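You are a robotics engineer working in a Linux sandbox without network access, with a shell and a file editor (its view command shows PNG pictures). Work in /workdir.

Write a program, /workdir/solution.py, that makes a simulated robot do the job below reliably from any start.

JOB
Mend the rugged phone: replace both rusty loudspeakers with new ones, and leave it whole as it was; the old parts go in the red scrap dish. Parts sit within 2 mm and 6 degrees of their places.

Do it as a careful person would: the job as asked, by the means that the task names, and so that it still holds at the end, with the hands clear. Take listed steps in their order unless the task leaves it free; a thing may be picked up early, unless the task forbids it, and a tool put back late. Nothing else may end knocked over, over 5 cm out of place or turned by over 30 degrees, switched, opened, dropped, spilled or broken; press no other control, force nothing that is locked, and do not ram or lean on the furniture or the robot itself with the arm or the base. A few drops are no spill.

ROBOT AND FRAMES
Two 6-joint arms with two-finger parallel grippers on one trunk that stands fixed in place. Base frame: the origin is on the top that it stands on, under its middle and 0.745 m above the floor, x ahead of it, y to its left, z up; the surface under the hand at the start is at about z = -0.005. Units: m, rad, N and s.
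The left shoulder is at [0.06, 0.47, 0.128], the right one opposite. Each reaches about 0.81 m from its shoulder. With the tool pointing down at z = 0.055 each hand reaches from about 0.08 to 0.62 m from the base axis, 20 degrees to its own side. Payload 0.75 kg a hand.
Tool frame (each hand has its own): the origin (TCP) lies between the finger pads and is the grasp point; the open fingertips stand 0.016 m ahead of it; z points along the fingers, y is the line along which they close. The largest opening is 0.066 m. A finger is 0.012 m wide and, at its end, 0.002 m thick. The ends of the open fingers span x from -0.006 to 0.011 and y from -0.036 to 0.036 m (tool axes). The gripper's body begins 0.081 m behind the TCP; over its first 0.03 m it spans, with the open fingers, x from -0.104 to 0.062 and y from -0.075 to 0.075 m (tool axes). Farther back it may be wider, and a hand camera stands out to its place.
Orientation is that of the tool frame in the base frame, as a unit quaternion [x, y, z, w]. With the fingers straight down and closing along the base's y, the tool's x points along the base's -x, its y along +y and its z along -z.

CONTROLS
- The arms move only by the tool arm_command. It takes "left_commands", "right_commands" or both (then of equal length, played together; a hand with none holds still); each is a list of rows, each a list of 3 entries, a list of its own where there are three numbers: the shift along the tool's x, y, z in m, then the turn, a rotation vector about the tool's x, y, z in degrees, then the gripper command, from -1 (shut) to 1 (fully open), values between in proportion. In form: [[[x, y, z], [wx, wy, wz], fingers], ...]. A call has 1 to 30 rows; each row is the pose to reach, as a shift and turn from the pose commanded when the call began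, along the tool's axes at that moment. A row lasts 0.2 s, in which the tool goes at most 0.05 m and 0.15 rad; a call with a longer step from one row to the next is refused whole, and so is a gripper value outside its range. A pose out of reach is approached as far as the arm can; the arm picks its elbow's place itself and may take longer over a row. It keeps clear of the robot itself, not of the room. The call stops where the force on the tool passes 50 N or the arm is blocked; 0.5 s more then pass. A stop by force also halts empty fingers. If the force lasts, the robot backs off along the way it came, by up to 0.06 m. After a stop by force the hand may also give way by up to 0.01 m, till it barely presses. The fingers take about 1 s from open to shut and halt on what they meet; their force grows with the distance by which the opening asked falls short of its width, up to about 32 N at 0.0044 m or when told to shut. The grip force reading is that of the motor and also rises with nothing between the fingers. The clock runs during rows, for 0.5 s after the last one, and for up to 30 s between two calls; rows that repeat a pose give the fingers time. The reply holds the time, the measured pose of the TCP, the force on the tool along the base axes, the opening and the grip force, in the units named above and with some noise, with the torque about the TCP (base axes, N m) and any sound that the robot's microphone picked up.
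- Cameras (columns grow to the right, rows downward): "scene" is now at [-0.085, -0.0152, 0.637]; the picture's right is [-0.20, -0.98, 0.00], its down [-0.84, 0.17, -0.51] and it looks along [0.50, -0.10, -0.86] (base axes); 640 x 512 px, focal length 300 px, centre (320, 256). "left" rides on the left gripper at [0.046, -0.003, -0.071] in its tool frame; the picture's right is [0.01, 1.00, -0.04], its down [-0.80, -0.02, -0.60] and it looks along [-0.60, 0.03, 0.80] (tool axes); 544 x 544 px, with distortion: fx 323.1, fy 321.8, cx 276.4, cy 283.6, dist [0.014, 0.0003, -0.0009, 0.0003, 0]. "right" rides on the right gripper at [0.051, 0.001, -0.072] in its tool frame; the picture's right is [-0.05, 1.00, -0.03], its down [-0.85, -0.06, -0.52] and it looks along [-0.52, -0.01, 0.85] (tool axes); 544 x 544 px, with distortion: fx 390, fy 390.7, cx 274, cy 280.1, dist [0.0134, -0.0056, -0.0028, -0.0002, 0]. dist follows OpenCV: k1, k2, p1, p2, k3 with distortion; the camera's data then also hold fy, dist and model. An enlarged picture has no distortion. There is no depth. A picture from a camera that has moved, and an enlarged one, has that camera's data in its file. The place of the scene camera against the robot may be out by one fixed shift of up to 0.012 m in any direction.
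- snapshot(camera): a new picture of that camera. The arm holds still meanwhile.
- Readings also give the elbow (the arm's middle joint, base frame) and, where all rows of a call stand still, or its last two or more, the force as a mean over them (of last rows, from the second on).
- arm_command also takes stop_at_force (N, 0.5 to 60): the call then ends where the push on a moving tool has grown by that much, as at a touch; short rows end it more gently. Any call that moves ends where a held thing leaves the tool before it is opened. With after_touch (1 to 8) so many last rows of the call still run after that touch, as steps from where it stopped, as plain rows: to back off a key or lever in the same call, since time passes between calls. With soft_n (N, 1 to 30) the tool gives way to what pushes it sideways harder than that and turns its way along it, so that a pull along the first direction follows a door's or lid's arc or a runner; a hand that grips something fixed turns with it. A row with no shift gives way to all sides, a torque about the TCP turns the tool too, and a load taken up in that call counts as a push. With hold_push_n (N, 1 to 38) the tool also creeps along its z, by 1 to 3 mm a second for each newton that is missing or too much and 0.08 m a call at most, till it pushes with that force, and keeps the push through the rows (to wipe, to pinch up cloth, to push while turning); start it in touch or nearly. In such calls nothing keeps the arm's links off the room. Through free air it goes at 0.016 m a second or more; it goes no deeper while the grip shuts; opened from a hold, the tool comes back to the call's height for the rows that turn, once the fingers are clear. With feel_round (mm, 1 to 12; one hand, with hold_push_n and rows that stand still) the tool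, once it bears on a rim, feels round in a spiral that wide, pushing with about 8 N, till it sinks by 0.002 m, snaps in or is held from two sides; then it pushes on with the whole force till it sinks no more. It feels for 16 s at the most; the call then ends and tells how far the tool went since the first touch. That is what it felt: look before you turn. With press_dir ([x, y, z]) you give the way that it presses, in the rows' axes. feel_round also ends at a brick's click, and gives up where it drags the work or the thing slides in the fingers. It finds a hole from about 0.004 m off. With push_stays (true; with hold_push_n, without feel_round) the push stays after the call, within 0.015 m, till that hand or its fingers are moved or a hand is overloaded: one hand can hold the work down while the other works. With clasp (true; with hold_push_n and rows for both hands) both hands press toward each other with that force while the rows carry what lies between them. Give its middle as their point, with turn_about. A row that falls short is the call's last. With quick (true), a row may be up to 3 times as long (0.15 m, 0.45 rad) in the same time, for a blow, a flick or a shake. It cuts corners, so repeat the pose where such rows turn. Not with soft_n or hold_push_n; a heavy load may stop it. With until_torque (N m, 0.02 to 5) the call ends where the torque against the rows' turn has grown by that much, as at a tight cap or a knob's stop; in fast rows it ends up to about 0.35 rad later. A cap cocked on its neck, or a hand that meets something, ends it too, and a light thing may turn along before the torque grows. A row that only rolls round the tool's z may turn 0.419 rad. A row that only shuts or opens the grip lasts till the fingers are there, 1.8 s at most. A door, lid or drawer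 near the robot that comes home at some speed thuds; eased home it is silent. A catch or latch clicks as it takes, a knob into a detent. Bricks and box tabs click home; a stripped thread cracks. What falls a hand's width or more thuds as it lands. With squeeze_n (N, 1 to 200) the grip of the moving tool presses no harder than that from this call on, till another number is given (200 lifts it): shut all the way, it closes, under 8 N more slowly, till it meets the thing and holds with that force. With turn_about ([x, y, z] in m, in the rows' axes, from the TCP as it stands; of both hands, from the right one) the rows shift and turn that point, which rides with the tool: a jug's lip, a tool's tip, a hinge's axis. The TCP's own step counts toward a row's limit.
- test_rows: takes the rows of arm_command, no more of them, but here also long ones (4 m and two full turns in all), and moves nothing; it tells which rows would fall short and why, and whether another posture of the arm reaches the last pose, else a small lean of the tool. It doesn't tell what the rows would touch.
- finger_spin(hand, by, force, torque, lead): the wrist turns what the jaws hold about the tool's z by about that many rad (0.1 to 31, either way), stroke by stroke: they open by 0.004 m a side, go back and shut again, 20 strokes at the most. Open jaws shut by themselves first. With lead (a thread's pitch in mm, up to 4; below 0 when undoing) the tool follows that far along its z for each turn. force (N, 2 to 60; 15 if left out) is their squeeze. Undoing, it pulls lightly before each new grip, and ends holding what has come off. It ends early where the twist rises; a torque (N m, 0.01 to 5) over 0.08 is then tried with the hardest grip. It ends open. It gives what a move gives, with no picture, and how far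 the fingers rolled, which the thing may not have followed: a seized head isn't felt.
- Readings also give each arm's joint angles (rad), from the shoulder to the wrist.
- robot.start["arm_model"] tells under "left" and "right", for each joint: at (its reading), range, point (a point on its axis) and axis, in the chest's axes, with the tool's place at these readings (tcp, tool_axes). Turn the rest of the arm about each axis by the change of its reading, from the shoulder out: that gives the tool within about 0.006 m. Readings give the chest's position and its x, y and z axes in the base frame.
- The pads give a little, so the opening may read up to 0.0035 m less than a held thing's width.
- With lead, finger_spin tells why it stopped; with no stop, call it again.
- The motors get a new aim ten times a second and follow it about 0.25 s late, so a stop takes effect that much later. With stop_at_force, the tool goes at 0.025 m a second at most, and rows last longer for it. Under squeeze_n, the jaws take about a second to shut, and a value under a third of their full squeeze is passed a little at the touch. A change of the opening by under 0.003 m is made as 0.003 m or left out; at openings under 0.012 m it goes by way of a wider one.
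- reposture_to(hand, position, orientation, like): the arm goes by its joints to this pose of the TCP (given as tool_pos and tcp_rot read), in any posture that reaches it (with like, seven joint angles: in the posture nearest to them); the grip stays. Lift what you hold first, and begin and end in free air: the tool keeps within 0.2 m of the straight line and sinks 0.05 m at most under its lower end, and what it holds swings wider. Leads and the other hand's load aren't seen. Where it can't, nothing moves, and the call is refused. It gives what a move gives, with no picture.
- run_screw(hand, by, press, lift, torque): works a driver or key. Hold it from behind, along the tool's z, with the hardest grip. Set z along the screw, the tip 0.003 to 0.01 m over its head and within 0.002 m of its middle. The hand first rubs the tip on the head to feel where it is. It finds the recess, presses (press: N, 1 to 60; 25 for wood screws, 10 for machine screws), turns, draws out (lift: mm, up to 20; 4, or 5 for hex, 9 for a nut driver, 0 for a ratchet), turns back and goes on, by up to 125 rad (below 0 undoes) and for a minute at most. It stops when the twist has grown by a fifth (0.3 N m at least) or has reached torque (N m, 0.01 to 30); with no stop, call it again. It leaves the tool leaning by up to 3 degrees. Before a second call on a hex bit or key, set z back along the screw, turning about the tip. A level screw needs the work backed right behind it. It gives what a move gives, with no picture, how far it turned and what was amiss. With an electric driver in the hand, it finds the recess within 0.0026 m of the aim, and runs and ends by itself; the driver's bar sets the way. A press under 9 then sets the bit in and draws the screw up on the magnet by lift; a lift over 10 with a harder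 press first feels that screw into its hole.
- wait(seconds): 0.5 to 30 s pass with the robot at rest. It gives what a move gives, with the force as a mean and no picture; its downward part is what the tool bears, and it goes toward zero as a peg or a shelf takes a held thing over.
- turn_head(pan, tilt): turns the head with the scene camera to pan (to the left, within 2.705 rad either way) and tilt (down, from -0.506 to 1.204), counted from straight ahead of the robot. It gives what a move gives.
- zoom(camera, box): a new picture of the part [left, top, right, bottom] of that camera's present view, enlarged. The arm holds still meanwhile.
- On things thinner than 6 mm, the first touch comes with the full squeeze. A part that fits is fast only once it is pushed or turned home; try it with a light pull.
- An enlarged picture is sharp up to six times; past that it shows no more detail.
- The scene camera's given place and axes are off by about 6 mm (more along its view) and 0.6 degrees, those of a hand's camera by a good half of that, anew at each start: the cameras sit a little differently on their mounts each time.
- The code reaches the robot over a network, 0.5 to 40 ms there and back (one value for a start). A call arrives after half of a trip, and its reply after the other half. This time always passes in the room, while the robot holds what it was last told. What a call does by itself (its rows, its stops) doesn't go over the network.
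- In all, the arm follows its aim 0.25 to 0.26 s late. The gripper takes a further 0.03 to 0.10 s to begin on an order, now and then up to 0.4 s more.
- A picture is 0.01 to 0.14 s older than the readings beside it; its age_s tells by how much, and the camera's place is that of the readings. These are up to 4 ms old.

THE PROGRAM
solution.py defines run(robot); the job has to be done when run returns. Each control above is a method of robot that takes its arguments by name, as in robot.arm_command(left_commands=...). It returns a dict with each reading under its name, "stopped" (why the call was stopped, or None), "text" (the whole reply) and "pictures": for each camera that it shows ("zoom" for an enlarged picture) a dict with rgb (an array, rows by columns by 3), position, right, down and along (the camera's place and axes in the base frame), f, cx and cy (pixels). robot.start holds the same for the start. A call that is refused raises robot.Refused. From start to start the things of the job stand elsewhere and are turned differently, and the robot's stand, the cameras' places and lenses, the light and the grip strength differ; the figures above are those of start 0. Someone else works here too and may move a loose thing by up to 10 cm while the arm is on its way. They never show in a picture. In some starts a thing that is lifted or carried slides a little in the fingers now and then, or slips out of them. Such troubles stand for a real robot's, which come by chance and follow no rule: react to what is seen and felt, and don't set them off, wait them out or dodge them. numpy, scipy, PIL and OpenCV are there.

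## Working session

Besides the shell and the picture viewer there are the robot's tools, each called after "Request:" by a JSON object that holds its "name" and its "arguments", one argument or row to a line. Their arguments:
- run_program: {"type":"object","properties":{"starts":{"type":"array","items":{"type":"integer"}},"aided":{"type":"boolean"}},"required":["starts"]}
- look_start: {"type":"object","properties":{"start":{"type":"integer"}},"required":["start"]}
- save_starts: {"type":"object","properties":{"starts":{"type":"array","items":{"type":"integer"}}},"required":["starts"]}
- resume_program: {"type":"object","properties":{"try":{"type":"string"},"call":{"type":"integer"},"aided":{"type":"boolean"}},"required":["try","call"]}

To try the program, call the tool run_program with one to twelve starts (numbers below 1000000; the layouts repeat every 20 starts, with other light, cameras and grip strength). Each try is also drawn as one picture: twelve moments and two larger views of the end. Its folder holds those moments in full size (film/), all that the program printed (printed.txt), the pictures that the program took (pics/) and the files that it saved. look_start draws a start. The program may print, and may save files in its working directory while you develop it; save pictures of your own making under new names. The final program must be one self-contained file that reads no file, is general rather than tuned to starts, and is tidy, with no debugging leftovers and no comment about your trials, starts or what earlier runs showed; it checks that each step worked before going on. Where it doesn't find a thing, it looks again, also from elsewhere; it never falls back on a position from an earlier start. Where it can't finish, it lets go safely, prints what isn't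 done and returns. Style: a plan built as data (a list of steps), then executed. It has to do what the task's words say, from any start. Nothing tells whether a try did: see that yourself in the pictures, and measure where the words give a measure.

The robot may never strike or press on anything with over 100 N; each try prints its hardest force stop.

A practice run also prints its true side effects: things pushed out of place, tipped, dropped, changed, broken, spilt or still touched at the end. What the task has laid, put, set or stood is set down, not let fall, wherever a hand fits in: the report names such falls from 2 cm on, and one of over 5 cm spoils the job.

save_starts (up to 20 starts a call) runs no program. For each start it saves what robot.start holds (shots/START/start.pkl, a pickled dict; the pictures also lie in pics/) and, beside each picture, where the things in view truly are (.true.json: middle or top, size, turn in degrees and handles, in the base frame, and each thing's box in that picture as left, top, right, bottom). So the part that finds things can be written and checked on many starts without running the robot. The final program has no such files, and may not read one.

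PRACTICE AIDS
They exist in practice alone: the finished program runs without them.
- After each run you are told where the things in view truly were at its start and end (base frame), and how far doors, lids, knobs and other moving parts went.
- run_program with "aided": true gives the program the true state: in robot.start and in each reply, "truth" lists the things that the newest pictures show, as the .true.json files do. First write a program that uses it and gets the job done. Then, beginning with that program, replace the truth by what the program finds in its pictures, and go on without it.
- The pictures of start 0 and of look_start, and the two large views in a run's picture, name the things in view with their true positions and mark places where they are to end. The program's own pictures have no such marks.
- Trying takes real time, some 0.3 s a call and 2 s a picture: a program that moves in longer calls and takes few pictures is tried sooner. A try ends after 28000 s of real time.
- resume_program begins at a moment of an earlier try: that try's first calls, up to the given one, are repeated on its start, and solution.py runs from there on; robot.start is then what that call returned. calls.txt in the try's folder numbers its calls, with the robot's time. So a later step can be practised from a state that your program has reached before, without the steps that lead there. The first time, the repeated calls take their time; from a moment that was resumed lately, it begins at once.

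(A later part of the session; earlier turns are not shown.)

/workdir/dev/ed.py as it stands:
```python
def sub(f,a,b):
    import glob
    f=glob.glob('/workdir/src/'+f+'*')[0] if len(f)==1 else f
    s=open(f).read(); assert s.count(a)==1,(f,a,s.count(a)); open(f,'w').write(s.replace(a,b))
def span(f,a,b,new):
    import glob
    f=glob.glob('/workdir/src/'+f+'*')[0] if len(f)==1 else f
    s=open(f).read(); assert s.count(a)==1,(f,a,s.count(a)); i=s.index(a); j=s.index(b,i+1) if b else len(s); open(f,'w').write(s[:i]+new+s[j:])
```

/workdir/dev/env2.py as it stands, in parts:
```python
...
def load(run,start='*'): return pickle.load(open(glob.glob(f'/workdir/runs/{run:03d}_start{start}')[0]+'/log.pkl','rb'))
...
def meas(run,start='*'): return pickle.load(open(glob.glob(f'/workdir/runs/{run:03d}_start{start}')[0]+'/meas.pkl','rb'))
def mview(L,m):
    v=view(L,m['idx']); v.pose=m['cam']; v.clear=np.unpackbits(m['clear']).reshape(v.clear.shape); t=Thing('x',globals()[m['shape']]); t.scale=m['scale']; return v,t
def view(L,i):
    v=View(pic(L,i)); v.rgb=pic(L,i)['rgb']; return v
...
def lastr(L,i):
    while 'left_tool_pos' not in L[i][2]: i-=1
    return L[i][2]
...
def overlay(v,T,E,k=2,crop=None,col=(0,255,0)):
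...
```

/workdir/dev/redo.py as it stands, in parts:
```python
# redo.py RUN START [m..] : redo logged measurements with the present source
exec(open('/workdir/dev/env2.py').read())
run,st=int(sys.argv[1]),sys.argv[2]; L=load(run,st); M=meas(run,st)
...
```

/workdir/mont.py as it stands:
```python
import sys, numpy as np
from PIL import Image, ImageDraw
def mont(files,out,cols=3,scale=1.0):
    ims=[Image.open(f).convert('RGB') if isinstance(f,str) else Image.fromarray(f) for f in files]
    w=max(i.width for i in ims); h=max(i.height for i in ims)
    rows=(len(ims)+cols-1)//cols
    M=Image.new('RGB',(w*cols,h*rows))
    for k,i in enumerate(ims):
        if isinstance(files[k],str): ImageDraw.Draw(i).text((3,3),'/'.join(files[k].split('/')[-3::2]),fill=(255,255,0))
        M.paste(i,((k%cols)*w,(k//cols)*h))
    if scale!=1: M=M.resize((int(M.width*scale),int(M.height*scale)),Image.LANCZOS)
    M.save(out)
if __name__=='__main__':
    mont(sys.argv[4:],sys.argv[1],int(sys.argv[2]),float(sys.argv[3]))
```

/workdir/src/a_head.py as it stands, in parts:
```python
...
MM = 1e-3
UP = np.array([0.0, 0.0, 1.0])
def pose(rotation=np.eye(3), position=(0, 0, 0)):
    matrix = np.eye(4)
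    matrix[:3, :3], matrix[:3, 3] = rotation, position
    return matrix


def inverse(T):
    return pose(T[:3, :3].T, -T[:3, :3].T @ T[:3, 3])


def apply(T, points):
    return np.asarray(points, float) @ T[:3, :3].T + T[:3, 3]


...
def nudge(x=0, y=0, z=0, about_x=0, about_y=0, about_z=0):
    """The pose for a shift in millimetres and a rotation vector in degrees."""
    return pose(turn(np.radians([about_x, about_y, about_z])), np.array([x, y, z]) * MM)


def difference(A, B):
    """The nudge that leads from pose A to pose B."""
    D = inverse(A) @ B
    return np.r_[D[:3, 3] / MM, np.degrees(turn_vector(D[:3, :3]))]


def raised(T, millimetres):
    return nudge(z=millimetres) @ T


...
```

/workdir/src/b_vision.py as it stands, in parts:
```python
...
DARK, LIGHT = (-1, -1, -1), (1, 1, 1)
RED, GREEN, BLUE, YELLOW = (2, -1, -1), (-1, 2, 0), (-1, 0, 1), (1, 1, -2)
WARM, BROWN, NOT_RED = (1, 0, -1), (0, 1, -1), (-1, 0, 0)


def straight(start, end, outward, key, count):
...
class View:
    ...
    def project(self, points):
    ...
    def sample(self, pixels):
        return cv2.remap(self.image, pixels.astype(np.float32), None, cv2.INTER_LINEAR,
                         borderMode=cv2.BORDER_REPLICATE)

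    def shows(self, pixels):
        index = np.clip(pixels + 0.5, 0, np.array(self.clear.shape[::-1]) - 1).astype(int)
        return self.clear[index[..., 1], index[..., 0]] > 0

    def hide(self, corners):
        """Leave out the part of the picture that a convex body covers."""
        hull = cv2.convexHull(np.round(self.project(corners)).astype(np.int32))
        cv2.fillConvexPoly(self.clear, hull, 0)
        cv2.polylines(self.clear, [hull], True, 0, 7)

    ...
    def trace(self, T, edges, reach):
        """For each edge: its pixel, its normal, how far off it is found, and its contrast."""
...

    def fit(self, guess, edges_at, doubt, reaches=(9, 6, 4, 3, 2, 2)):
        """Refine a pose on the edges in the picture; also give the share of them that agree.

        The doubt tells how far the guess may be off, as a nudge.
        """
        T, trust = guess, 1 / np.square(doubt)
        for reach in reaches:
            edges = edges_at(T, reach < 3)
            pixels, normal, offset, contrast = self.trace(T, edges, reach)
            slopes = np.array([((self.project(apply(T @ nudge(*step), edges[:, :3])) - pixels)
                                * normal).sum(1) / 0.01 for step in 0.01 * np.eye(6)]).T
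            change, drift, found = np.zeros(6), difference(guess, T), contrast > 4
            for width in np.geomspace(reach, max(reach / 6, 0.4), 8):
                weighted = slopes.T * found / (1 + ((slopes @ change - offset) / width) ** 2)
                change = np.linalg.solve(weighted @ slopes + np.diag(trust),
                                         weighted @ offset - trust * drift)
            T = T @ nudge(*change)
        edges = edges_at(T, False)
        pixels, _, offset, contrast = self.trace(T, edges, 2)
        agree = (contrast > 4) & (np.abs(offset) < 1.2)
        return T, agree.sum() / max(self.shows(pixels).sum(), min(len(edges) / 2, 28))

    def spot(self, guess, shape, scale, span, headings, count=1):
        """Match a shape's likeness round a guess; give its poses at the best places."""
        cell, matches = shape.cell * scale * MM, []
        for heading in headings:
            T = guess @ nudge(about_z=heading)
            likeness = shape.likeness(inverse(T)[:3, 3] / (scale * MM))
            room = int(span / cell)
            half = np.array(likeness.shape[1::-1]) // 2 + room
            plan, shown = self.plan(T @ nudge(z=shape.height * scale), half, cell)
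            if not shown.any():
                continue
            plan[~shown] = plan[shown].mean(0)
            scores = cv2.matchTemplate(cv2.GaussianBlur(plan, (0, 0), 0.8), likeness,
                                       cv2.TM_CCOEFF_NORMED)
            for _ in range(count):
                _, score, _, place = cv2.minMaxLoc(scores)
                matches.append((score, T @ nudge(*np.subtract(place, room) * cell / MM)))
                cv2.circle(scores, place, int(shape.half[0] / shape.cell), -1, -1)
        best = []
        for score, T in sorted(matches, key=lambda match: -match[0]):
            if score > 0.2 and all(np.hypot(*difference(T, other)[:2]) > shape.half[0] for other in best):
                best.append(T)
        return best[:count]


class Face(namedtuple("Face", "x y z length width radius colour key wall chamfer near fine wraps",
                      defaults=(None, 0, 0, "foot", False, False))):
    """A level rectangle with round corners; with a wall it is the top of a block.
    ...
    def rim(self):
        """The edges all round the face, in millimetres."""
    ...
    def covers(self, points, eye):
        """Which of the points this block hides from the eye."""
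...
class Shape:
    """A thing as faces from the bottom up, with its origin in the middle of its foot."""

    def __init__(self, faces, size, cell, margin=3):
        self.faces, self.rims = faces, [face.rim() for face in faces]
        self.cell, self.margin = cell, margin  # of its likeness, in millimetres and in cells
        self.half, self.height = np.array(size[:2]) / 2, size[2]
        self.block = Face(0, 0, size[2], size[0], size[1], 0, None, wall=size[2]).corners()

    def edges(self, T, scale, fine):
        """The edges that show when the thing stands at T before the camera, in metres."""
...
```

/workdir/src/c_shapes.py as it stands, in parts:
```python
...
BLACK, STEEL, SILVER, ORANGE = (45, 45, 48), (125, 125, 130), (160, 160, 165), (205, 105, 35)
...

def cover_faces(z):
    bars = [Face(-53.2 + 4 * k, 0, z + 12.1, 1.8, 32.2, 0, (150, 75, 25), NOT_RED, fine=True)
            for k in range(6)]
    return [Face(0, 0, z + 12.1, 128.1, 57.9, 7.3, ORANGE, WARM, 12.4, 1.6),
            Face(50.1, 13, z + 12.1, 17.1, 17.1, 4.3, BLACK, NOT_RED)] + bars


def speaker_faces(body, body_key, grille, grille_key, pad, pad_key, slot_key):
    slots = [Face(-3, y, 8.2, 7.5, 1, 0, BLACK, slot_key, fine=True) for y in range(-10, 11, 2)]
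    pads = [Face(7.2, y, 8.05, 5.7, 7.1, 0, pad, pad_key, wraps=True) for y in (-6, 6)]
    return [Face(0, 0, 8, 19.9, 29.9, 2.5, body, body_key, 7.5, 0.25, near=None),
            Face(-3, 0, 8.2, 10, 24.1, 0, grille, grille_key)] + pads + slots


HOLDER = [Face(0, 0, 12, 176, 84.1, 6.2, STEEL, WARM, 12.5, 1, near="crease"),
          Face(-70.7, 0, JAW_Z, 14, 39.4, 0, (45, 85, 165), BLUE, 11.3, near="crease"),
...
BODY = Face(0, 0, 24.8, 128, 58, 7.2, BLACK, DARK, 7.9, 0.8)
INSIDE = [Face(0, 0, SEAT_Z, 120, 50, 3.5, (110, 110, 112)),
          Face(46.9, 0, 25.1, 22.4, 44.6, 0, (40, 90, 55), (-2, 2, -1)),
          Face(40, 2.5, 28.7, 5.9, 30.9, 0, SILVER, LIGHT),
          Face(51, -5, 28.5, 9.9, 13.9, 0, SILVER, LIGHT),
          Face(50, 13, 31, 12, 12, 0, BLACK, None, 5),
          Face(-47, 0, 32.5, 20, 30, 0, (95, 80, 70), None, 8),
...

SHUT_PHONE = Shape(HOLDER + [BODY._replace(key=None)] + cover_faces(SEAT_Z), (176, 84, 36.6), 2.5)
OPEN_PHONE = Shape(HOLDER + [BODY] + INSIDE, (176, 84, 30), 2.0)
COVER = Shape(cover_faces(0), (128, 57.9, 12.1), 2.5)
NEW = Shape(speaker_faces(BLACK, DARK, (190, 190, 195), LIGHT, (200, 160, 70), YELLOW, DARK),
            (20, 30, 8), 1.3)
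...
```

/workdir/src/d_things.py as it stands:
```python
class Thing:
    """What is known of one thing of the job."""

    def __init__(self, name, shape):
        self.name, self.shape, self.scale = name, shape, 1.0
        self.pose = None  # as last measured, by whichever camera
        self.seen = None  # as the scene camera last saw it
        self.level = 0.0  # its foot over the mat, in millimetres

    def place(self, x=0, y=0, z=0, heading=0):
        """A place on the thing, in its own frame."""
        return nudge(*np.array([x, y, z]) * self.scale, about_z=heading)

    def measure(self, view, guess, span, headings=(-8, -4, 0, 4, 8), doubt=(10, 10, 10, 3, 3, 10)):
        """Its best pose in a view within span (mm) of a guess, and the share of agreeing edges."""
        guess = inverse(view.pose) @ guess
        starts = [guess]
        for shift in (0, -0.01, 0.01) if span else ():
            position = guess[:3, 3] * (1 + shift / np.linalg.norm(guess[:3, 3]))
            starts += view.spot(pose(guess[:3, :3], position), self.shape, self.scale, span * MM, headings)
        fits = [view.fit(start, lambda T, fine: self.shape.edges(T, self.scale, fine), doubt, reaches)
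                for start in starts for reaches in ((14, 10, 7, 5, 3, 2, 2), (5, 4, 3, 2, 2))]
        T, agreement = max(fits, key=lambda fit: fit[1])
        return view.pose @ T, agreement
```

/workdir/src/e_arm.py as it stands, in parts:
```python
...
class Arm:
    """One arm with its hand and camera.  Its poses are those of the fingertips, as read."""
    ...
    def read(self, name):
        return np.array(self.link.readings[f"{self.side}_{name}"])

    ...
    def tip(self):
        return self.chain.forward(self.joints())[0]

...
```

View /workdir/tmp/a.png

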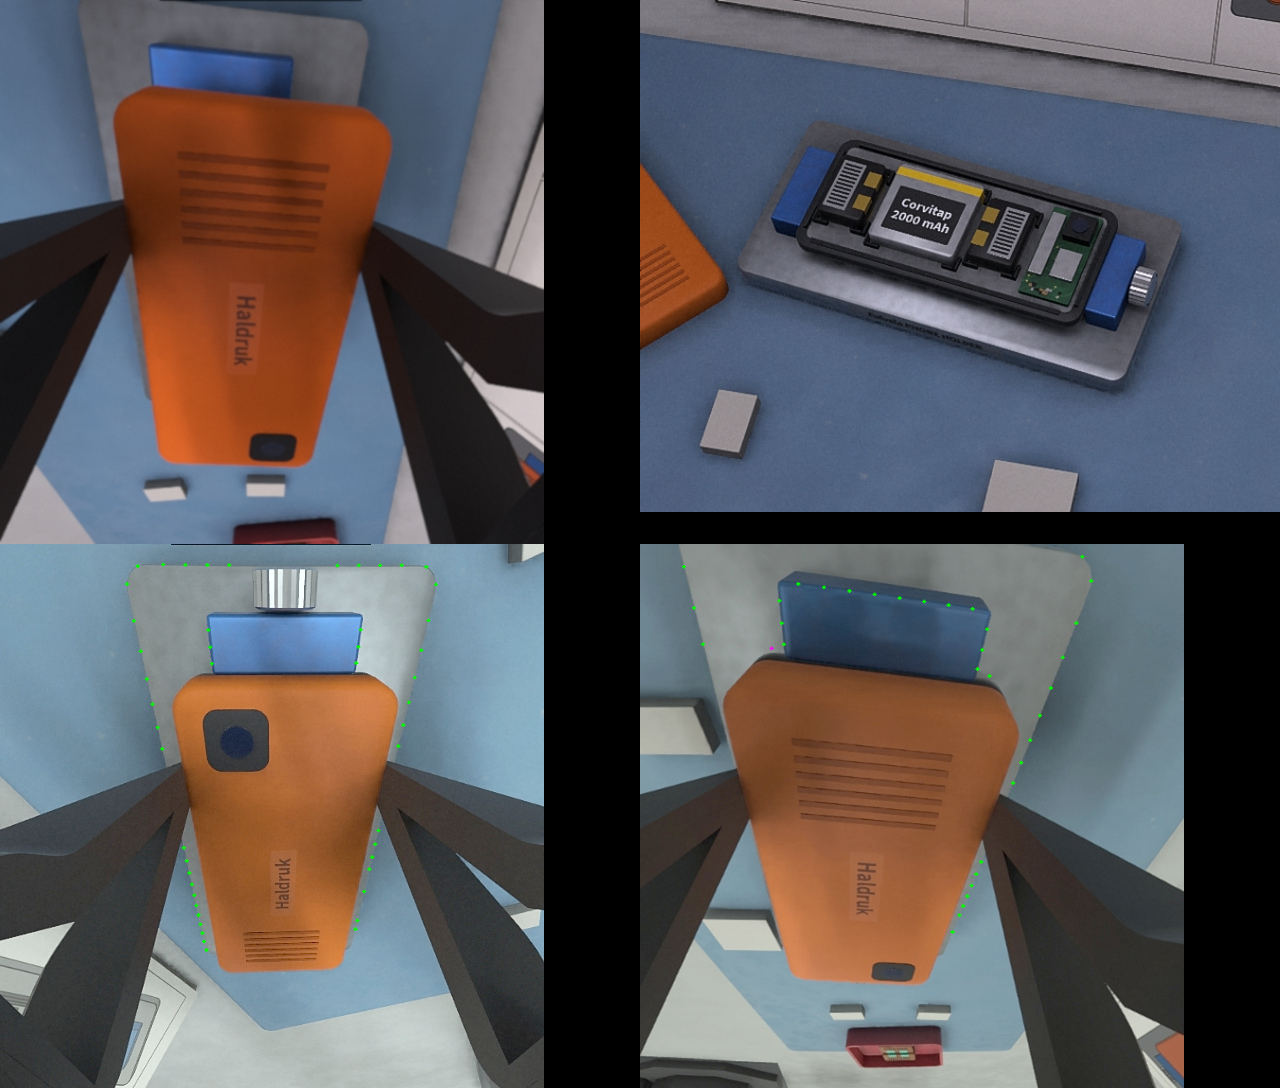

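```bash
cd /workdir && cat dev/redo.py; for s in 0 2 5; do ./tr 32 $s | grep -E "insert|seat_err|SETB|!!|pull" | cut -c1-100; done; python3 - <<'E'
exec(open('/workdir/dev/env2.py').read())
import collections
D=collections.defaultdict(list)
for st in range(6):
    L=load(32,st); M=meas(32,st)
    for k,m in enumerate(M):
        if m['q']<0.55 or k%2: continue
        v,t=mview(L,m); T=inverse(v.pose)@m['T']
        def ag(E):
            px,_,o,c=v.trace(T,E,2); return ((c>4)&(abs(o)<1.2)).sum(), v.shows(px).sum()
        a,n=ag(t.shape.edges(T,t.scale,False)); b,nn=ag(t.shape.edges(T,t.scale,True))
        D[(m['shape'],'scene' if v.clear.shape[0]==512 else 'hand')].append((m['q'],(b-a)/max(nn-n,1),n,nn-n))
for k,v in sorted(D.items()): print(k,len(v),np.percentile(v,[0,5,50],axis=0).T.round(2).tolist())
E
```

```text
# redo.py RUN START [m..] : redo logged measurements with the present source
exec(open('/workdir/dev/env2.py').read())
run,st=int(sys.argv[1]),sys.argv[2]; L=load(run,st); M=meas(run,st)
for k in map(int,sys.argv[3:]) if sys.argv[3:] else range(len(M)):
    m=M[k]; v,t=mview(L,m); t0=time.time(); T,q=t.measure(v,m['guess'],m['span'],*m['a'],**m['kw'])
    print(k,L[m['idx']][1].get('camera'),m['shape'],f"{m['q']:.2f} -> {q:.2f}",difference(m['T'],T),f'{time.time()-t0:.1f}s')
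34 pull False 46.1/-7 46.1/-7 46.0/-6 46.1/-0
59 !! ['heard: pop'] 
59 pull True 46.1/-6 46.1/-8 51.6/-3
236 - insert left 4.5
252 seat_error [0.7 0.3 0.1 -0.4 0.6 -0.1]
272 seat_error [1.1 0.3 0 0.1 -2.3 -0.1]
277 seat_error [0.5 0.2 0 0 0 0.1]
300 - insert left 4.5
316 seat_error [0.3 0.1 0 -0.1 0.2 0.1]
334 seat_error [0.3 0 0 -0.1 -1.1 -0.1]
340 seat_error [-0.1 0.4 0 0 0 0 ]
359 - insert left 5
370 seat_error [0.4 0.2 1.1 0.3 -0.1 -0.1]
387 !! ['heard: snap'] 
394 seat_error [0 0 0 0 0 -0.]
37 !! ['heard: pop'] 
37 pull True 
204 - insert left 4.5
217 seat_error [0.9 -0.1 -0.1 0.3 -0.3 0.1]
236 seat_error [0.7 0.3 -0.1 -0.1 -0.5 -0.1]
241 seat_error [-1.1 0.1 0 0 0 0.1]
310 - insert left 4.5
323 seat_error [-1.2 -0.5 2.4 -0.1 0.3 -0.1]
333 seat_error [-1.5 -0.5 2.7 -0.1 0.7 0.5]
351 seat_error [-0.3 0.2 -0.1 -0.1 0.6 -0.1]
370 seat_error [0.2 0.3 -0.1 0.1 0.6 0.2]
376 seat_error [0.4 0.2 0 0 0 0.3]
435 - insert left 5
449 !! ['heard: snap'] 
450 seat_error [0.2 0 -0.3 0 0 0.1]
473 seat_error [0 0 0 0 0 0.]
36 !! ['heard: pop'] 
36 pull True 43.0/-8 54.0/-2
76 !! [] stopped in row 6 (right hand): the held thing left the tool; the commanded pose is now the 
76 SETBACK stopped in row 6 (right hand): the held thing left the tool; the commanded pose is now th
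198 !! [] stopped in row 6 (right hand): the held thing left the tool; the commanded pose is now the
198 SETBACK stopped in row 6 (right hand): the held thing left the tool; the commanded pose is now t
223 - insert left 4.5
254 seat_error [0.4 0.2 -0.1 -0.3 -1. 0.2]
275 seat_error [0.2 -0.3 0 -0.5 -0.9 -0.1]
280 seat_error [-0.4 -0.3 0 0 0 0.1]
305 !! [] stopped in row 4 (right hand): the held thing left the tool; the commanded pose is now the
305 SETBACK stopped in row 4 (right hand): the held thing left the tool; the commanded pose is now t
375 - insert left 4.5
376 !! [] stopped in row 4 (left hand): the held thing left the tool; the commanded pose is now the 
376 SETBACK stopped in row 4 (left hand): the held thing left the tool; the commanded pose is now th
396 SETBACK the new loudspeaker is nowhere to be seen
('COVER', 'hand') 32 [[1.0, 1.0, 1.0], [0.98, 1.0, 1.0], [30.0, 37.55, 56.0], [6.0, 24.55, 84.0]]
('COVER', 'scene') 8 [[1.0, 1.0, 1.0], [1.0, 1.0, 1.0], [72.0, 72.0, 72.0], [84.0, 84.0, 84.0]]
('DISH', 'hand') 4 [[0.64, 0.68, 0.9], [0.0, 0.0, 0.0], [18.0, 19.2, 32.0], [0.0, 0.0, 0.0]]
('DISH', 'scene') 25 [[0.88, 0.9, 0.95], [0.0, 0.0, 0.0], [56.0, 56.0, 56.0], [0.0, 0.0, 0.0]]
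('NEW', 'hand') 63 [[0.67, 0.72, 1.0], [1.0, 1.0, 1.0], [33.0, 33.0, 42.0], [66.0, 66.0, 66.0]]
('NEW', 'scene') 40 [[0.68, 0.83, 0.9], [0.0, 0.95, 1.0], [16.0, 35.2, 41.0], [0.0, 62.7, 66.0]]
('OPEN_PHONE', 'hand') 42 [[0.63, 0.82, 0.95], [0.0, 0.0, 0.0], [20.0, 25.0, 112.0], [0.0, 0.0, 0.0]]
('OPEN_PHONE', 'scene') 21 [[0.86, 0.86, 0.88], [0.0, 0.0, 0.0], [187.0, 187.0, 189.0], [0.0, 0.0, 0.0]]
('RUSTY', 'hand') 50 [[0.66, 0.72, 0.97], [1.0, 1.0, 1.0], [19.0, 19.0, 29.0], [65.0, 66.0, 66.0]]
('RUSTY', 'scene') 34 [[0.92, 0.96, 1.0], [0.0, 0.0, 1.0], [12.0, 12.0, 25.0], [0.0, 0.0, 66.0]]
('SHUT_PHONE', 'hand') 5 [[0.81, 0.82, 0.9], [0.38, 0.51, 1.0], [91.0, 91.4, 99.0], [39.0, 46.2, 84.0]]
('SHUT_PHONE', 'scene') 12 [[0.83, 0.9, 1.0], [0.27, 0.28, 0.74], [75.0, 75.55, 82.5], [84.0, 84.0, 84.0]]
```

```bash
cd /workdir && ./tr 32 5 '^37[5-9] ==' | head -22; for s in 0 1 2 3 4 5; do ./tr 32 $s | grep "SHUT" | awk -v s=$s '{printf "%s:%s:%s:%s ", s,$2,$3,$5}'; echo; done
```

```text
378 == fit_speaker 1
383 m113 scene OPEN_PHONE 0.87 [-3. 3. 3.5 -0.3 -0.3 -2.3]
384 m114 scene NEW 0.83 [3.5 -5.9 9.1 -0.5 0.1 0 ]
385 m115 scene NEW 0.6 [6.3 -8.7 -16.5 0.2 1.1 1.5]
386 m116 scene NEW 0.15 [-1.5 -1.4 9.3 0.4 -0.1 1.1]
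386 m117 scene NEW 0.31 [-0.8 0 0.9 0.4 -0.5 -6.3]
386 m118 scene NEW 0.0 [0 0 0 0 0 0.]
386 m119 scene NEW 0.03 [0.9 0 -0.3 0 0 0.1]
387 m120 scene NEW 0.9 [-4.5 9.4 15.6 -1.4 5.2 4.1]
388 m121 scene NEW 0.6 [-1.1 4.2 6.1 0.9 -0.2 3.7]
388 m122 scene NEW 0.2 [2.9 2.1 0.8 0.8 -0.6 -8.1]
388 m123 scene NEW 0.24 [-3.8 -6.1 -7.4 0 -0.1 11.8]
388 m124 scene NEW 0.22 [4.1 -0.4 -0.9 -1.5 -0.8 1.4]
389 m125 scene NEW 0.26 [-0.5 -0.1 -1.2 -0.2 0.5 2.4]
389 m126 scene NEW 0.05 [-1.8 -2.5 0 0.2 0.1 -1.7]
389 m127 scene NEW 0.0 [0 0 0 0 0 0.]
389 m128 scene NEW 0.39 [-2.9 -7.9 7.3 -0.9 0 10.4]
390 m129 scene NEW 0.9 [-5.4 9.7 16. -1.3 5.2 4.1]
391 m130 scene NEW 0.55 [-4. 7.9 13.4 -0.8 0.5 3.7]
391 m131 scene NEW 0.85 [3.8 -5.6 10.3 2.6 0.5 0.8]
392 m132 scene NEW 0.68 [0.4 -0.3 2.7 0 -0.1 1. ]
392 m133 scene NEW 0.27 [3.7 6.3 -1.8 -1.7 -0.1 -0.1]
0:m0:scene:1.0 0:m1:scene:0.83 0:m10:scene:0.83 0:m15:right:0.91 0:m16:right:0.85 0:m17:right:0.83 0:m114:left:0.9 0:m115:left:1.0 0:m117:scene:0.83 
1:m0:scene:1.0 1:m1:scene:1.0 1:m15:scene:1.0 1:m20:left:0.81 1:m21:left:0.9 1:m22:left:0.92 
2:m0:scene:1.0 2:m1:scene:1.0 2:m14:scene:1.0 2:m137:left:0.97 2:m138:left:0.98 2:m140:scene:1.0 
3:m0:scene:1.0 3:m1:scene:1.0 3:m10:scene:1.0 
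4:m0:scene:0.96 4:m1:scene:1.0 4:m10:scene:1.0 
5:m0:scene:1.0 5:m1:scene:1.0 5:m10:scene:1.0 
```

```bash
cd /workdir && python3 - <<'E'
exec(open('/workdir/dev/env2.py').read())
for st in range(6):
    L=load(32,st); M=meas(32,st); S=L[0][2]
    print(st,[(t['name'][:7],t['size']) for t in S['truth'] if t['name'] in('clamped rugged phone','phone back cover')], M[-1]['scale'])
    for i,(c,kw,r) in enumerate(L):
        for side in ('left','right'):
            rows=kw.get(side+'_commands')
            if rows and len(rows)==1 and rows[0][2]==-1 and not np.any(rows[0][0]) and 0.02<r[side+'_width']<0.04 and lastr(L,i-1)[side+'_width']>r[side+'_width']+.002:
                m=[m for m in M if m['idx']<i][-1]
                class K: readings={**S,**lastr(L,i-1)}
                a=Arm(K,side); h0=inverse(m['T'])@a.tip()
                K.readings={**S,**r}; h=inverse(m['T'])@a.tip()
                print('  ',i,side,m['shape'],'w/s %.1f'%(r[side+'_width']*1e3/m['scale']),h0[:3,3]*1e3,h[:3,3]*1e3,'lean %.0f'%np.degrees(np.arccos(-h[2,2])),'corners',apply(h,[(.005,0,0),(-.005,0,0)])[:,[0,2]].ravel()*1e3)
E
```

```text
0 [('clamped', [0.177, 0.084, 0.032]), ('phone b', [0.129, 0.058, 0.012])] 1.003454231433506
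   107 left RUSTY w/s 28.9 [0.99 0.24 5.26] [1.36 0.1  4.95] lean 32 corners [-2.89  2.3   5.6   7.59]
   162 right RUSTY w/s 28.9 [ 1.77 -0.26  5.27] [1.94 0.17 5.36] lean 16 corners [-2.86  3.96  6.74  6.76]
   231 left NEW w/s 28.9 [1.31 0.15 3.58] [ 1.02 -0.09  3.57] lean 24 corners [-3.55  1.54  5.59  5.6 ]
   294 left NEW w/s 28.9 [ 0.41 -0.4   4.57] [ 0.63 -0.47  3.97] lean 16 corners [-4.17  2.56  5.43  5.38]
1 [('clamped', [0.171, 0.082, 0.031]), ('phone b', [0.124, 0.056, 0.012])] 0.9689119170984457
   128 right RUSTY w/s 33.7 [-0.79 -0.22  4.85] [-0.53 -0.18  3.45] lean 24 corners [ 4.05  1.43 -5.1   5.47]
   155 right RUSTY w/s 33.7 [-1.07 -0.23  4.29] [ 0.77 -0.34  3.67] lean 23 corners [ 5.36  1.68 -3.81  5.66]
   183 right RUSTY w/s 33.7 [-0.92 -0.38  4.7 ] [-0.59 -0.29  3.2 ] lean 24 corners [ 3.98  1.16 -5.15  5.24]
   233 right RUSTY w/s 33.7 [-1.56 -0.22  5.26] [0.06 0.24 2.67] lean 24 corners [ 4.63  0.65 -4.52  4.69]
   256 right RUSTY w/s 33.7 [-0.72 -0.57  4.34] [-0.73 -0.21  4.36] lean 24 corners [ 3.85  2.34 -5.3   6.37]
2 [('clamped', [0.187, 0.089, 0.034]), ('phone b', [0.136, 0.061, 0.013])] 1.0621761658031088
   87 right RUSTY w/s 29.0 [-1.59 -0.09  5.1 ] [-1.18 -0.08  4.88] lean 32 corners [ 3.05  2.21 -5.4   7.55]
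   159 right RUSTY w/s 29.0 [ 1.04 -0.16  4.7 ] [ 1.47 -0.16  4.79] lean 16 corners [-3.34  3.41  6.27  6.18]
   199 left NEW w/s 29.0 [0.36 0.27 4.39] [0.39 0.88 3.71] lean 24 corners [-4.18  1.67  4.96  5.74]
   265 right NEW w/s 29.0 [-1.28 -0.1   4.71] [-0.95  0.21  4.72] lean 0 corners [ 4.05  4.73 -5.95  4.71]
   305 left NEW w/s 29.0 [-1.5  -0.28  4.69] [-0.77 -1.57  2.93] lean 16 corners [ 4.04  1.56 -5.57  4.3 ]
3 [('clamped', [0.166, 0.079, 0.03]), ('phone b', [0.121, 0.055, 0.011])] 0.9430051813471503
   72 left RUSTY w/s 28.6 [ 1.07 -0.43  4.09] [ 1.48 -0.91  4.03] lean 0 corners [-3.52  4.03  6.48  4.03]
   124 right RUSTY w/s 28.6 [-0.8   0.25  4.17] [-0.61  0.14  4.18] lean 0 corners [ 4.39  4.2  -5.61  4.16]
4 [('clamped', [0.189, 0.09, 0.034]), ('phone b', [0.138, 0.062, 0.013])] 1.077720207253886
   83 left RUSTY w/s 28.8 [0.97 0.19 5.  ] [0.96 0.31 4.89] lean 0 corners [-4.04  4.87  5.96  4.91]
   122 right RUSTY w/s 28.8 [-1.34  0.02  5.5 ] [-0.36 -0.04  5.51] lean 0 corners [ 4.64  5.55 -5.36  5.48]
   176 right RUSTY w/s 33.5 [ 1.45 -0.39  5.41] [ 0.52 -0.16  3.18] lean 24 corners [-4.05  1.15  5.09  5.21]
   197 right RUSTY w/s 28.8 [0.88 0.5  4.54] [1.15 0.35 4.55] lean 24 corners [-3.42  2.52  5.72  6.58]
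   244 left NEW w/s 28.8 [-1.32 -0.86  4.99] [-1.87 -1.16  5.08] lean 8 corners [ 3.08  4.37 -6.82  5.79]
   334 right NEW w/s 28.8 [-1.3   0.45  4.4 ] [-1.39  0.44  4.5 ] lean 0 corners [ 3.61  4.48 -6.39  4.53]
   394 left NEW w/s 28.8 [-1.59  0.02  4.62] [-1.56  0.04  4.63] lean 0 corners [ 3.44  4.63 -6.56  4.63]
5 [('clamped', [0.179, 0.085, 0.033]), ('phone b', [0.13, 0.059, 0.012])] 1.0155440414507773
   75 right RUSTY w/s 29.0 [-0.94  0.49  5.09] [-0.85  0.16  5.3 ] lean 32 corners [ 3.4   2.66 -5.11  7.93]
   107 right RUSTY w/s 28.9 [-0.18  0.01  5.07] [-0.45 -0.51  5.39] lean 32 corners [ 3.79  2.74 -4.69  8.05]
   153 right RUSTY w/s 28.9 [ 1.82 -0.27  5.28] [ 1.27 -0.76  4.76] lean 16 corners [-3.53  3.37  6.08  6.16]
   194 right NEW w/s 28.9 [-1.31 -0.39  3.98] [-1.25 -0.26  3.98] lean 0 corners [ 3.75  3.97 -6.25  3.99]
   218 left NEW w/s 28.9 [ 1.28 -0.25  4.36] [ 0.44 -0.44  4.38] lean 8 corners [-4.51  3.72  5.4   5.05]
   301 right NEW w/s 28.9 [-1.14 -0.09  4.44] [-1.23 -0.11  4.54] lean 0 corners [ 3.77  4.52 -6.23  4.56]
   325 right NEW w/s 28.9 [-0.93 -0.24  4.88] [-0.64 -0.13  4.48] lean 0 corners [ 4.36  4.48 -5.64  4.48]
   370 left NEW w/s 28.9 [-0.88  0.64  4.55] [-0.35 -0.46  4.58] lean 8 corners [ 4.6   3.91 -5.31  5.25]
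```

```bash
cd /workdir && mkdir -p dev/v1 && cp src/* dev/v1/ && python3 - <<'E'
exec(open('dev/ed.py').read())
# ---- vision
span('b','''        edges = edges_at(T, False)
        pixels, _, offset''','    def spot(','''        return T, np.mean([self.agreement(T, edges_at(T, fine)) for fine in (False, True)])

    def agreement(self, T, edges):
        pixels, _, offset, contrast = self.trace(T, edges, 2)
        agree = (contrast > 4) & (np.abs(offset) < 1.2)
        return agree.sum() / max(self.shows(pixels).sum(), min(len(edges) / 2, 28))

    def painted(self, points, colour):
        """The share of some points that have about this colour."""
        tint = np.log((self.sample(self.project(points)[None])[0] + 20) / np.add(colour, 20))
        return np.mean((np.ptp(tint, axis=1) < 0.5) & (np.abs(tint.mean(1)) < 0.55))

''')
sub('b','''            scores = cv2.matchTemplate(cv2.GaussianBlur(plan, (0, 0), 0.8), likeness,
                                       cv2.TM_CCOEFF_NORMED)''','''            mix = np.float32(shape.faces[0].key if shape.plain else np.eye(3))
            scores = cv2.matchTemplate(cv2.GaussianBlur(plan, (0, 0), 0.8) @ mix, likeness @ mix,
                                       cv2.TM_CCOEFF_NORMED)''')
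sub('b','''    def __init__(self, faces, size, cell, margin=3):
        self.faces, self.rims = faces, [face.rim() for face in faces]
''','''    def __init__(self, faces, size, cell, margin=3, plain=False):
        self.faces, self.rims = faces, [face.rim() for face in faces]
        self.plain = plain  # it is known only by its outline and its colour
''')
sub('b','''    def hide(self, corners):
        """Leave out the part of the picture that a convex body covers."""
        hull = cv2.convexHull(np.round(self.project(corners)).astype(np.int32))
''','''    def hide(self, corners):
        """Leave out what a convex body covers; its corners are in the base frame."""
        pixels = self.project(apply(inverse(self.pose), corners))
        hull = cv2.convexHull(np.round(pixels).astype(np.int32))
''')
# ---- shapes
span('c','def cover_faces','def speaker_faces','')
sub('c','''HOLDER = [''','''def toppled(colour, key):
    """The shapes of a loudspeaker on its back, on its side and on its end."""
    return [Shape([Face(0, 0, size[2], *size[:2], radius, colour, key, size[2], 0.5)], size, 1.3, plain=True)
            for size, radius in (((20, 30, 8), 2.5), ((8, 30, 20), 0), ((8, 20, 30), 0))]


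HOLDER = [''')
span('c','SHUT_PHONE =','NEW = Shape','''BACK = [Face(0, 0, 12.1, 128.1, 57.9, 7.3, ORANGE, WARM, 12.4, 1.6),
        Face(50.1, 13, 12.1, 17.1, 17.1, 4.3, BLACK, NOT_RED)]
BARS = [Face(-53.2 + 4 * k, 0, 12.1, 1.8, 32.2, 0, (150, 75, 25), NOT_RED, fine=True) for k in range(6)]

PHONE = Shape(HOLDER + [BODY] + INSIDE, (176, 84, 30), 2.0)
COVER = Shape(BACK + BARS, (128, 57.9, 12.1), 2.5)
''')
sub('c','DARK)]\n\nBACK','DARK)]\nBACK')
open('src/d_things.py','w').write('''class Thing:
    """What is known of one thing of the job.  Its first shape is that of it lying face up."""

    def __init__(self, name, *shapes):
        self.name, self.shapes, self.shape, self.scale = name, shapes, shapes[0], 1.0
        self.small = shapes[0].half[0] < 20
        self.pose = None  # as last measured, by whichever camera
        self.seen = None  # where the last search found it
        self.level = 0.0  # its foot over the mat, in millimetres
        self.misses = 0  # tries in a row to pick it up

    def place(self, x=0, y=0, z=0, heading=0):
        """A place on the thing, in its own frame."""
        return nudge(*np.array([x, y, z]) * self.scale, about_z=heading)

    def corners(self, T, share=1.0):
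        return apply(T, self.shape.block * share * self.scale * MM)

    def fit(self, view, start, reaches):
        shape, tilt = self.shape, 200 / self.shapes[0].half[0]
        T, agreement = view.fit(start, lambda T, fine: shape.edges(T, self.scale, fine),
                                (10, 10, 15, tilt / 2, tilt / 2, 10), reaches)
        if shape.plain:
            line = np.outer(np.linspace(-0.7, 0.7, 9), (shape.half[0], 1, 0)) + shape.height * UP
            agreement *= view.painted(apply(T, line * self.scale * MM), shape.faces[0].colour)
        return T, agreement

    def measure(self, view, guess, span, headings=(-8, -4, 0, 4, 8), effort=40):
        """Its best pose in a view within span (mm) of a guess, and the share of agreeing edges.

        A poor fit is tried again from shaken starts, as the thing may lie aslant or half hidden.
        """
        guess = inverse(view.pose) @ guess
        starts = [guess]
        for shift in (0, -0.01, 0.01):
            position = guess[:3, 3] * (1 + shift / np.linalg.norm(guess[:3, 3]))
            starts += view.spot(pose(guess[:3, :3], position), self.shape, self.scale, span * MM, headings)
        fits = [self.fit(view, start, reaches) for start in starts for reaches in (WIDE, NARROW)]
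        size, dice = self.shapes[0].half[0], np.random.default_rng(0)
        for count in range(effort):
            T, agreement = max(fits, key=lambda fit: fit[1])
            if agreement > 0.95 - count / 100:
                break
            shake = dice.normal(size=6) * (size / 8, size / 8, 5, 150 / size, 150 / size, 80 / size)
            fits.append(self.fit(view, [T, guess, T, *starts][count % (len(starts) + 3)] @ nudge(*shake), WIDE))
        T, agreement = max(fits, key=lambda fit: fit[1] * (fit[0][:3, 2] @ guess[:3, 2] > 0.7))
        return view.pose @ T, agreement

    def recognise(self, view, guess, span, headings):
        """Like measure; a thing that was not face up is tried in each of its shapes."""
        centre, results = raised(guess, self.shape.height / 2), []
        for self.shape in self.shapes if self.shape.plain else [self.shape]:
            T, agreement = self.measure(view, raised(centre, -self.shape.height / 2), span, headings)
            results.append((agreement * T[2, 2] - 0.2 * self.shape.plain, self.shape, T, agreement))
        _, self.shape, T, agreement = max(results, key=lambda result: result[0])
        return T, agreement

    def candidates(self, view, middle, radius):
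        """Its likely poses, turned any way, within so many millimetres of a pose."""
        for shape in self.shapes:
            for T in view.spot(inverse(view.pose) @ middle, shape, self.scale, radius * MM,
                               range(0, 180 if shape.plain else 360, 10), 3):
                self.shape = shape
                if self.measure(view, view.pose @ T, 8, effort=10)[1] > 0.45:
                    yield view.pose @ T


''')
sub('b','''WARM, BROWN, NOT_RED = (1, 0, -1), (0, 1, -1), (-1, 0, 0)
''','''WARM, BROWN, NOT_RED = (1, 0, -1), (0, 1, -1), (-1, 0, 0)
WIDE, NARROW = (14, 10, 7, 5, 3, 2, 2), (5, 4, 3, 2, 2)  # pixels searched in the rounds of a fit
''')
sub('b','doubt, reaches=(9, 6, 4, 3, 2, 2)):','doubt, reaches):')
E
cat > dev/redo.py <<'E'
# redo.py RUN START [m..] : redo logged measurements with the present source
exec(open('/workdir/dev/env2.py').read())
run,st=int(sys.argv[1]),sys.argv[2]; L=load(run,st); M=meas(run,st); tot=0
for k in map(int,sys.argv[3:]) if sys.argv[3:] else range(len(M)):
    m=M[k]
    if m['shape']=='SHUT_PHONE': continue
    v,t=mview(L,m); t0=time.time(); T,q=t.measure(v,m['guess'],m['span'],*m['a'][:1],**{k:v for k,v in m['kw'].items() if k!='doubt'}); tot+=time.time()-t0
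    d=difference(m['T'],T)
    if sys.argv[3:] or (q>.6)!=(m['q']>.6) or (q>.6 and abs(d).max()>1.5) or .45<q<.75: print(k,L[m['idx']][1].get('camera'),m['shape'],f"{m['q']:.2f} -> {q:.2f}",d.round(1),f'{time.time()-t0:.1f}s')
print(len(M),'total %.0f s'%tot)
E
python3 - <<'E'
exec(open('/workdir/dev/ed.py').read())
sub('/workdir/dev/env2.py',"t=Thing('x',globals()[m['shape']]);","t=mthing(m['shape']);")
open('/workdir/dev/env2.py','a').write('''OPEN_PHONE=PHONE
def mthing(n):
    k=int(n[-1]) if n[-1].isdigit() else 0; n=n.rstrip('0123')
    t=Thing('x',globals()[n],*{'NEW':toppled(BLACK,DARK),'RUSTY':toppled((130,72,40),BROWN)}.get(n,[])); t.shape=t.shapes[k]; return t
''')
E
(python3 dev/redo.py 32 4 > tmp/r4.txt 2>&1 &) ; python3 dev/redo.py 32 5; sleep 20; cat tmp/r4.txt
```

```text
3 scene DISH 0.89 -> 0.96 [ 0.3  1.   1.6  0.9  0.6 -0.2] 0.1s
4 scene NEW 0.93 -> 0.95 [-0.  -1.2  1.8 -0.2 -0.1 -0.1] 0.1s
6 scene NEW 0.93 -> 0.95 [-0.  -1.1  1.7 -0.2 -0.1 -0. ] 0.1s
7 scene NEW 0.63 -> 0.71 [-0.3  0.3 -0.5  1.4 -1.  -1.6] 0.4s
8 scene NEW 0.90 -> 0.93 [-0.2 -0.9  1.7 -0.3 -0.2 -0. ] 0.1s
9 scene NEW 0.90 -> 0.93 [-0.3 -1.6  2.9 -0.7 -0.2 -0.1] 0.2s
20 scene DISH 0.88 -> 0.95 [ 0.4  1.3  2.   0.8  0.5 -0.1] 0.1s
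22 scene RUSTY 1.00 -> 1.00 [-0.5  1.3  1.8  0.4 -0.2  0.1] 0.1s
28 scene DISH 0.89 -> 0.96 [ 0.4  1.3  2.   0.9  0.4 -0.2] 0.1s
29 scene RUSTY 1.00 -> 1.00 [ 1.2 -2.1  2.9 -0.6  0.1  0.2] 0.1s
39 scene DISH 0.89 -> 0.96 [ 0.3  1.1  1.7  0.9  0.5 -0.1] 0.1s
41 scene RUSTY 1.00 -> 1.00 [-0.6  1.5  2.2  0.5  0.   0. ] 0.1s
43 scene DISH 0.91 -> 0.98 [ 0.4  1.2  2.   0.8  0.4 -0.1] 0.1s
45 scene RUSTY 1.00 -> 1.00 [-0.5  1.2  1.8  0.4 -0.   0.1] 0.1s
59 scene NEW 0.90 -> 0.94 [-0.  -1.4  2.  -0.4 -0.3 -0. ] 0.2s
66 scene NEW 0.90 -> 0.93 [-0.4 -4.4  8.3 -1.8 -0.1 -0.1] 0.2s
84 left NEW 0.70 -> 0.85 [-0.3 -0.  -0.2 -0.3  2.3 -0. ] 0.2s
86 scene NEW 0.83 -> 0.88 [ 0.9 -1.6  2.3 -0.4  0.2  0.2] 0.2s
88 scene NEW 0.85 -> 0.90 [-0.7  1.3 -1.8  0.2  0.  -0. ] 0.2s
97 scene NEW 0.93 -> 0.95 [-0.2 -3.5  6.  -1.2  0.  -0.1] 0.1s
112 left OPEN_PHONE 0.63 -> 0.95 [-4.5  0.1 -0.   0.2 -2.6 -0.2] 0.5s
115 scene NEW 0.60 -> 0.93 [-4.7 10.  13.8  1.6  7.5 -0.2] 0.2s
120 scene NEW 0.90 -> 0.95 [-2.3  3.8  5.5  0.3  3.1 -0.1] 0.1s
121 scene NEW 0.60 -> 0.93 [-7.6 17.3 25.7 -0.5  8.6  0.4] 0.2s
129 scene NEW 0.90 -> 0.95 [ 0.3 -1.5 -2.2 -0.7  2.9 -0.1] 0.1s
130 scene NEW 0.55 -> 0.95 [-5.6 11.7 17.2  1.1  7.7  0.6] 0.2s
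131 scene NEW 0.85 -> 0.90 [ 0.9 -1.4  2.4 -0.1  0.2 -0. ] 0.2s
132 scene NEW 0.68 -> 0.81 [ -1.5   1.   -1.1  17.3 -27.7 -12.8] 0.5s
141 scene NEW 0.20 -> 0.61 [-13.8  -1.  -17.5 -43.7 -11.3   7.7] 0.5s
142 scene NEW 0.17 -> 0.63 [-32.4  20.1 -19.8  40.6 -19.2  11.8] 0.5s
151 total 38 s
2 scene DISH 0.98 -> 1.00 [-4.   1.7 -5.1  0.5  1.5 -0.3] 0.1s
3 scene DISH 0.82 -> 0.95 [-12.2   7.6 -19.3  -3.    4.5   1.7] 0.1s
7 scene NEW 0.86 -> 0.80 [-1.3 -4.2 -8.  -3.9 -1.6  0.6] 0.3s
21 scene RUSTY 1.00 -> 1.00 [-0.8  1.1 -1.8  0.2  0.5  0.1] 0.1s
31 scene RUSTY 1.00 -> 1.00 [-0.7  1.5  2.4  0.4 -0.3  0.2] 0.1s
38 right DISH 0.64 -> 0.64 [-0.   0.  -0.  -0.  -0.1  0. ] 0.3s
54 scene RUSTY 0.92 -> 0.97 [ 0.7  1.4 -2.1  0.3 -0.5 -0. ] 0.1s
68 scene NEW 1.00 -> 1.00 [-0.3 -0.8 -1.6 -0.3  0.6 -0.1] 0.1s
94 scene NEW 0.88 -> 0.97 [ 1.  -1.6  2.5 -0.4  0.5  0.2] 0.1s
96 scene NEW 0.85 -> 0.93 [ 1.5 -2.3  3.5 -0.6  0.4  0.3] 0.2s
104 scene NEW 0.93 -> 0.95 [-0.9  1.2 -1.9  0.3  0.7  0.1] 0.1s
137 left NEW 0.76 -> 0.83 [ 0.9 -0.   0.5 -0.1 -4.6 -0. ] 0.2s
139 left NEW 0.78 -> 0.93 [ 0.3 -0.1  0.1 -0.4 -1.9  0.1] 0.1s
159 left OPEN_PHONE 0.04 -> 0.97 [  6.2 -12.   -0.3   0.7   0.9   0.5] 0.8s
162 left OPEN_PHONE 0.00 -> 0.82 [ 8.5 -9.5  4.9  0.3 -2.8  2.2] 0.7s
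165 left OPEN_PHONE 0.04 -> 1.00 [  5.2 -12.4  -0.8   0.6   1.2   0.4] 0.8s
168 left OPEN_PHONE 0.04 -> 1.00 [  6.3 -12.   -0.    0.5   0.7   0.6] 0.8s
169 total 36 s
```

```bash
cd /workdir && cat > rv.py <<'E'
# rv.py RUN:START:m,m ... : overlays of re-done measurements
exec(open('/workdir/dev/env2.py').read())
ims=[]
for a in sys.argv[1:]:
    run,st,ks=a.split(':'); L=load(int(run),st); M=meas(int(run),st)
    for k in map(int,ks.split(',')):
        m=M[k]; v,t=mview(L,m); T,q=t.measure(v,m['guess'],m['span'],*m['a'][:1],**{k:v for k,v in m['kw'].items() if k!='doubt'}); print(k,q,T[:3,3],T[2,2]); T=inverse(v.pose)@T; sm=t.shape.half[0]<20
        im=overlay(v,T,t.shape.edges(T,t.scale,True),2 if sm else 1,500 if sm else None); cv2.putText(im,f'{st}:{k} {q:.2f}',(5,25),0,.8,(255,255,0),2); ims.append(im)
mont(ims,'tmp/a.png',3 if len(ims)!=4 else 2,.8)
E
python3 rv.py 32:5:141,142,132,7 32:4:38,162
```

```text
141 0.6096421244586278 [ 0.46 -0.44 -0.02] 0.7125660909719311
142 0.6265101436061089 [ 0.48 -0.36 -0.02] 0.7195722323160527
132 0.8099921321793864 [0.38 0.11 0.  ] 0.8413058980894383
7 0.7127329192546584 [ 0.28 -0.16  0.01] 0.9995405086907938
38 0.6428571428571429 [ 0.28 -0.21  0.01] 0.9997966064133489
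162 0.8235294117647058 [0.31 0.11 0.01] 0.9995542921105601
```

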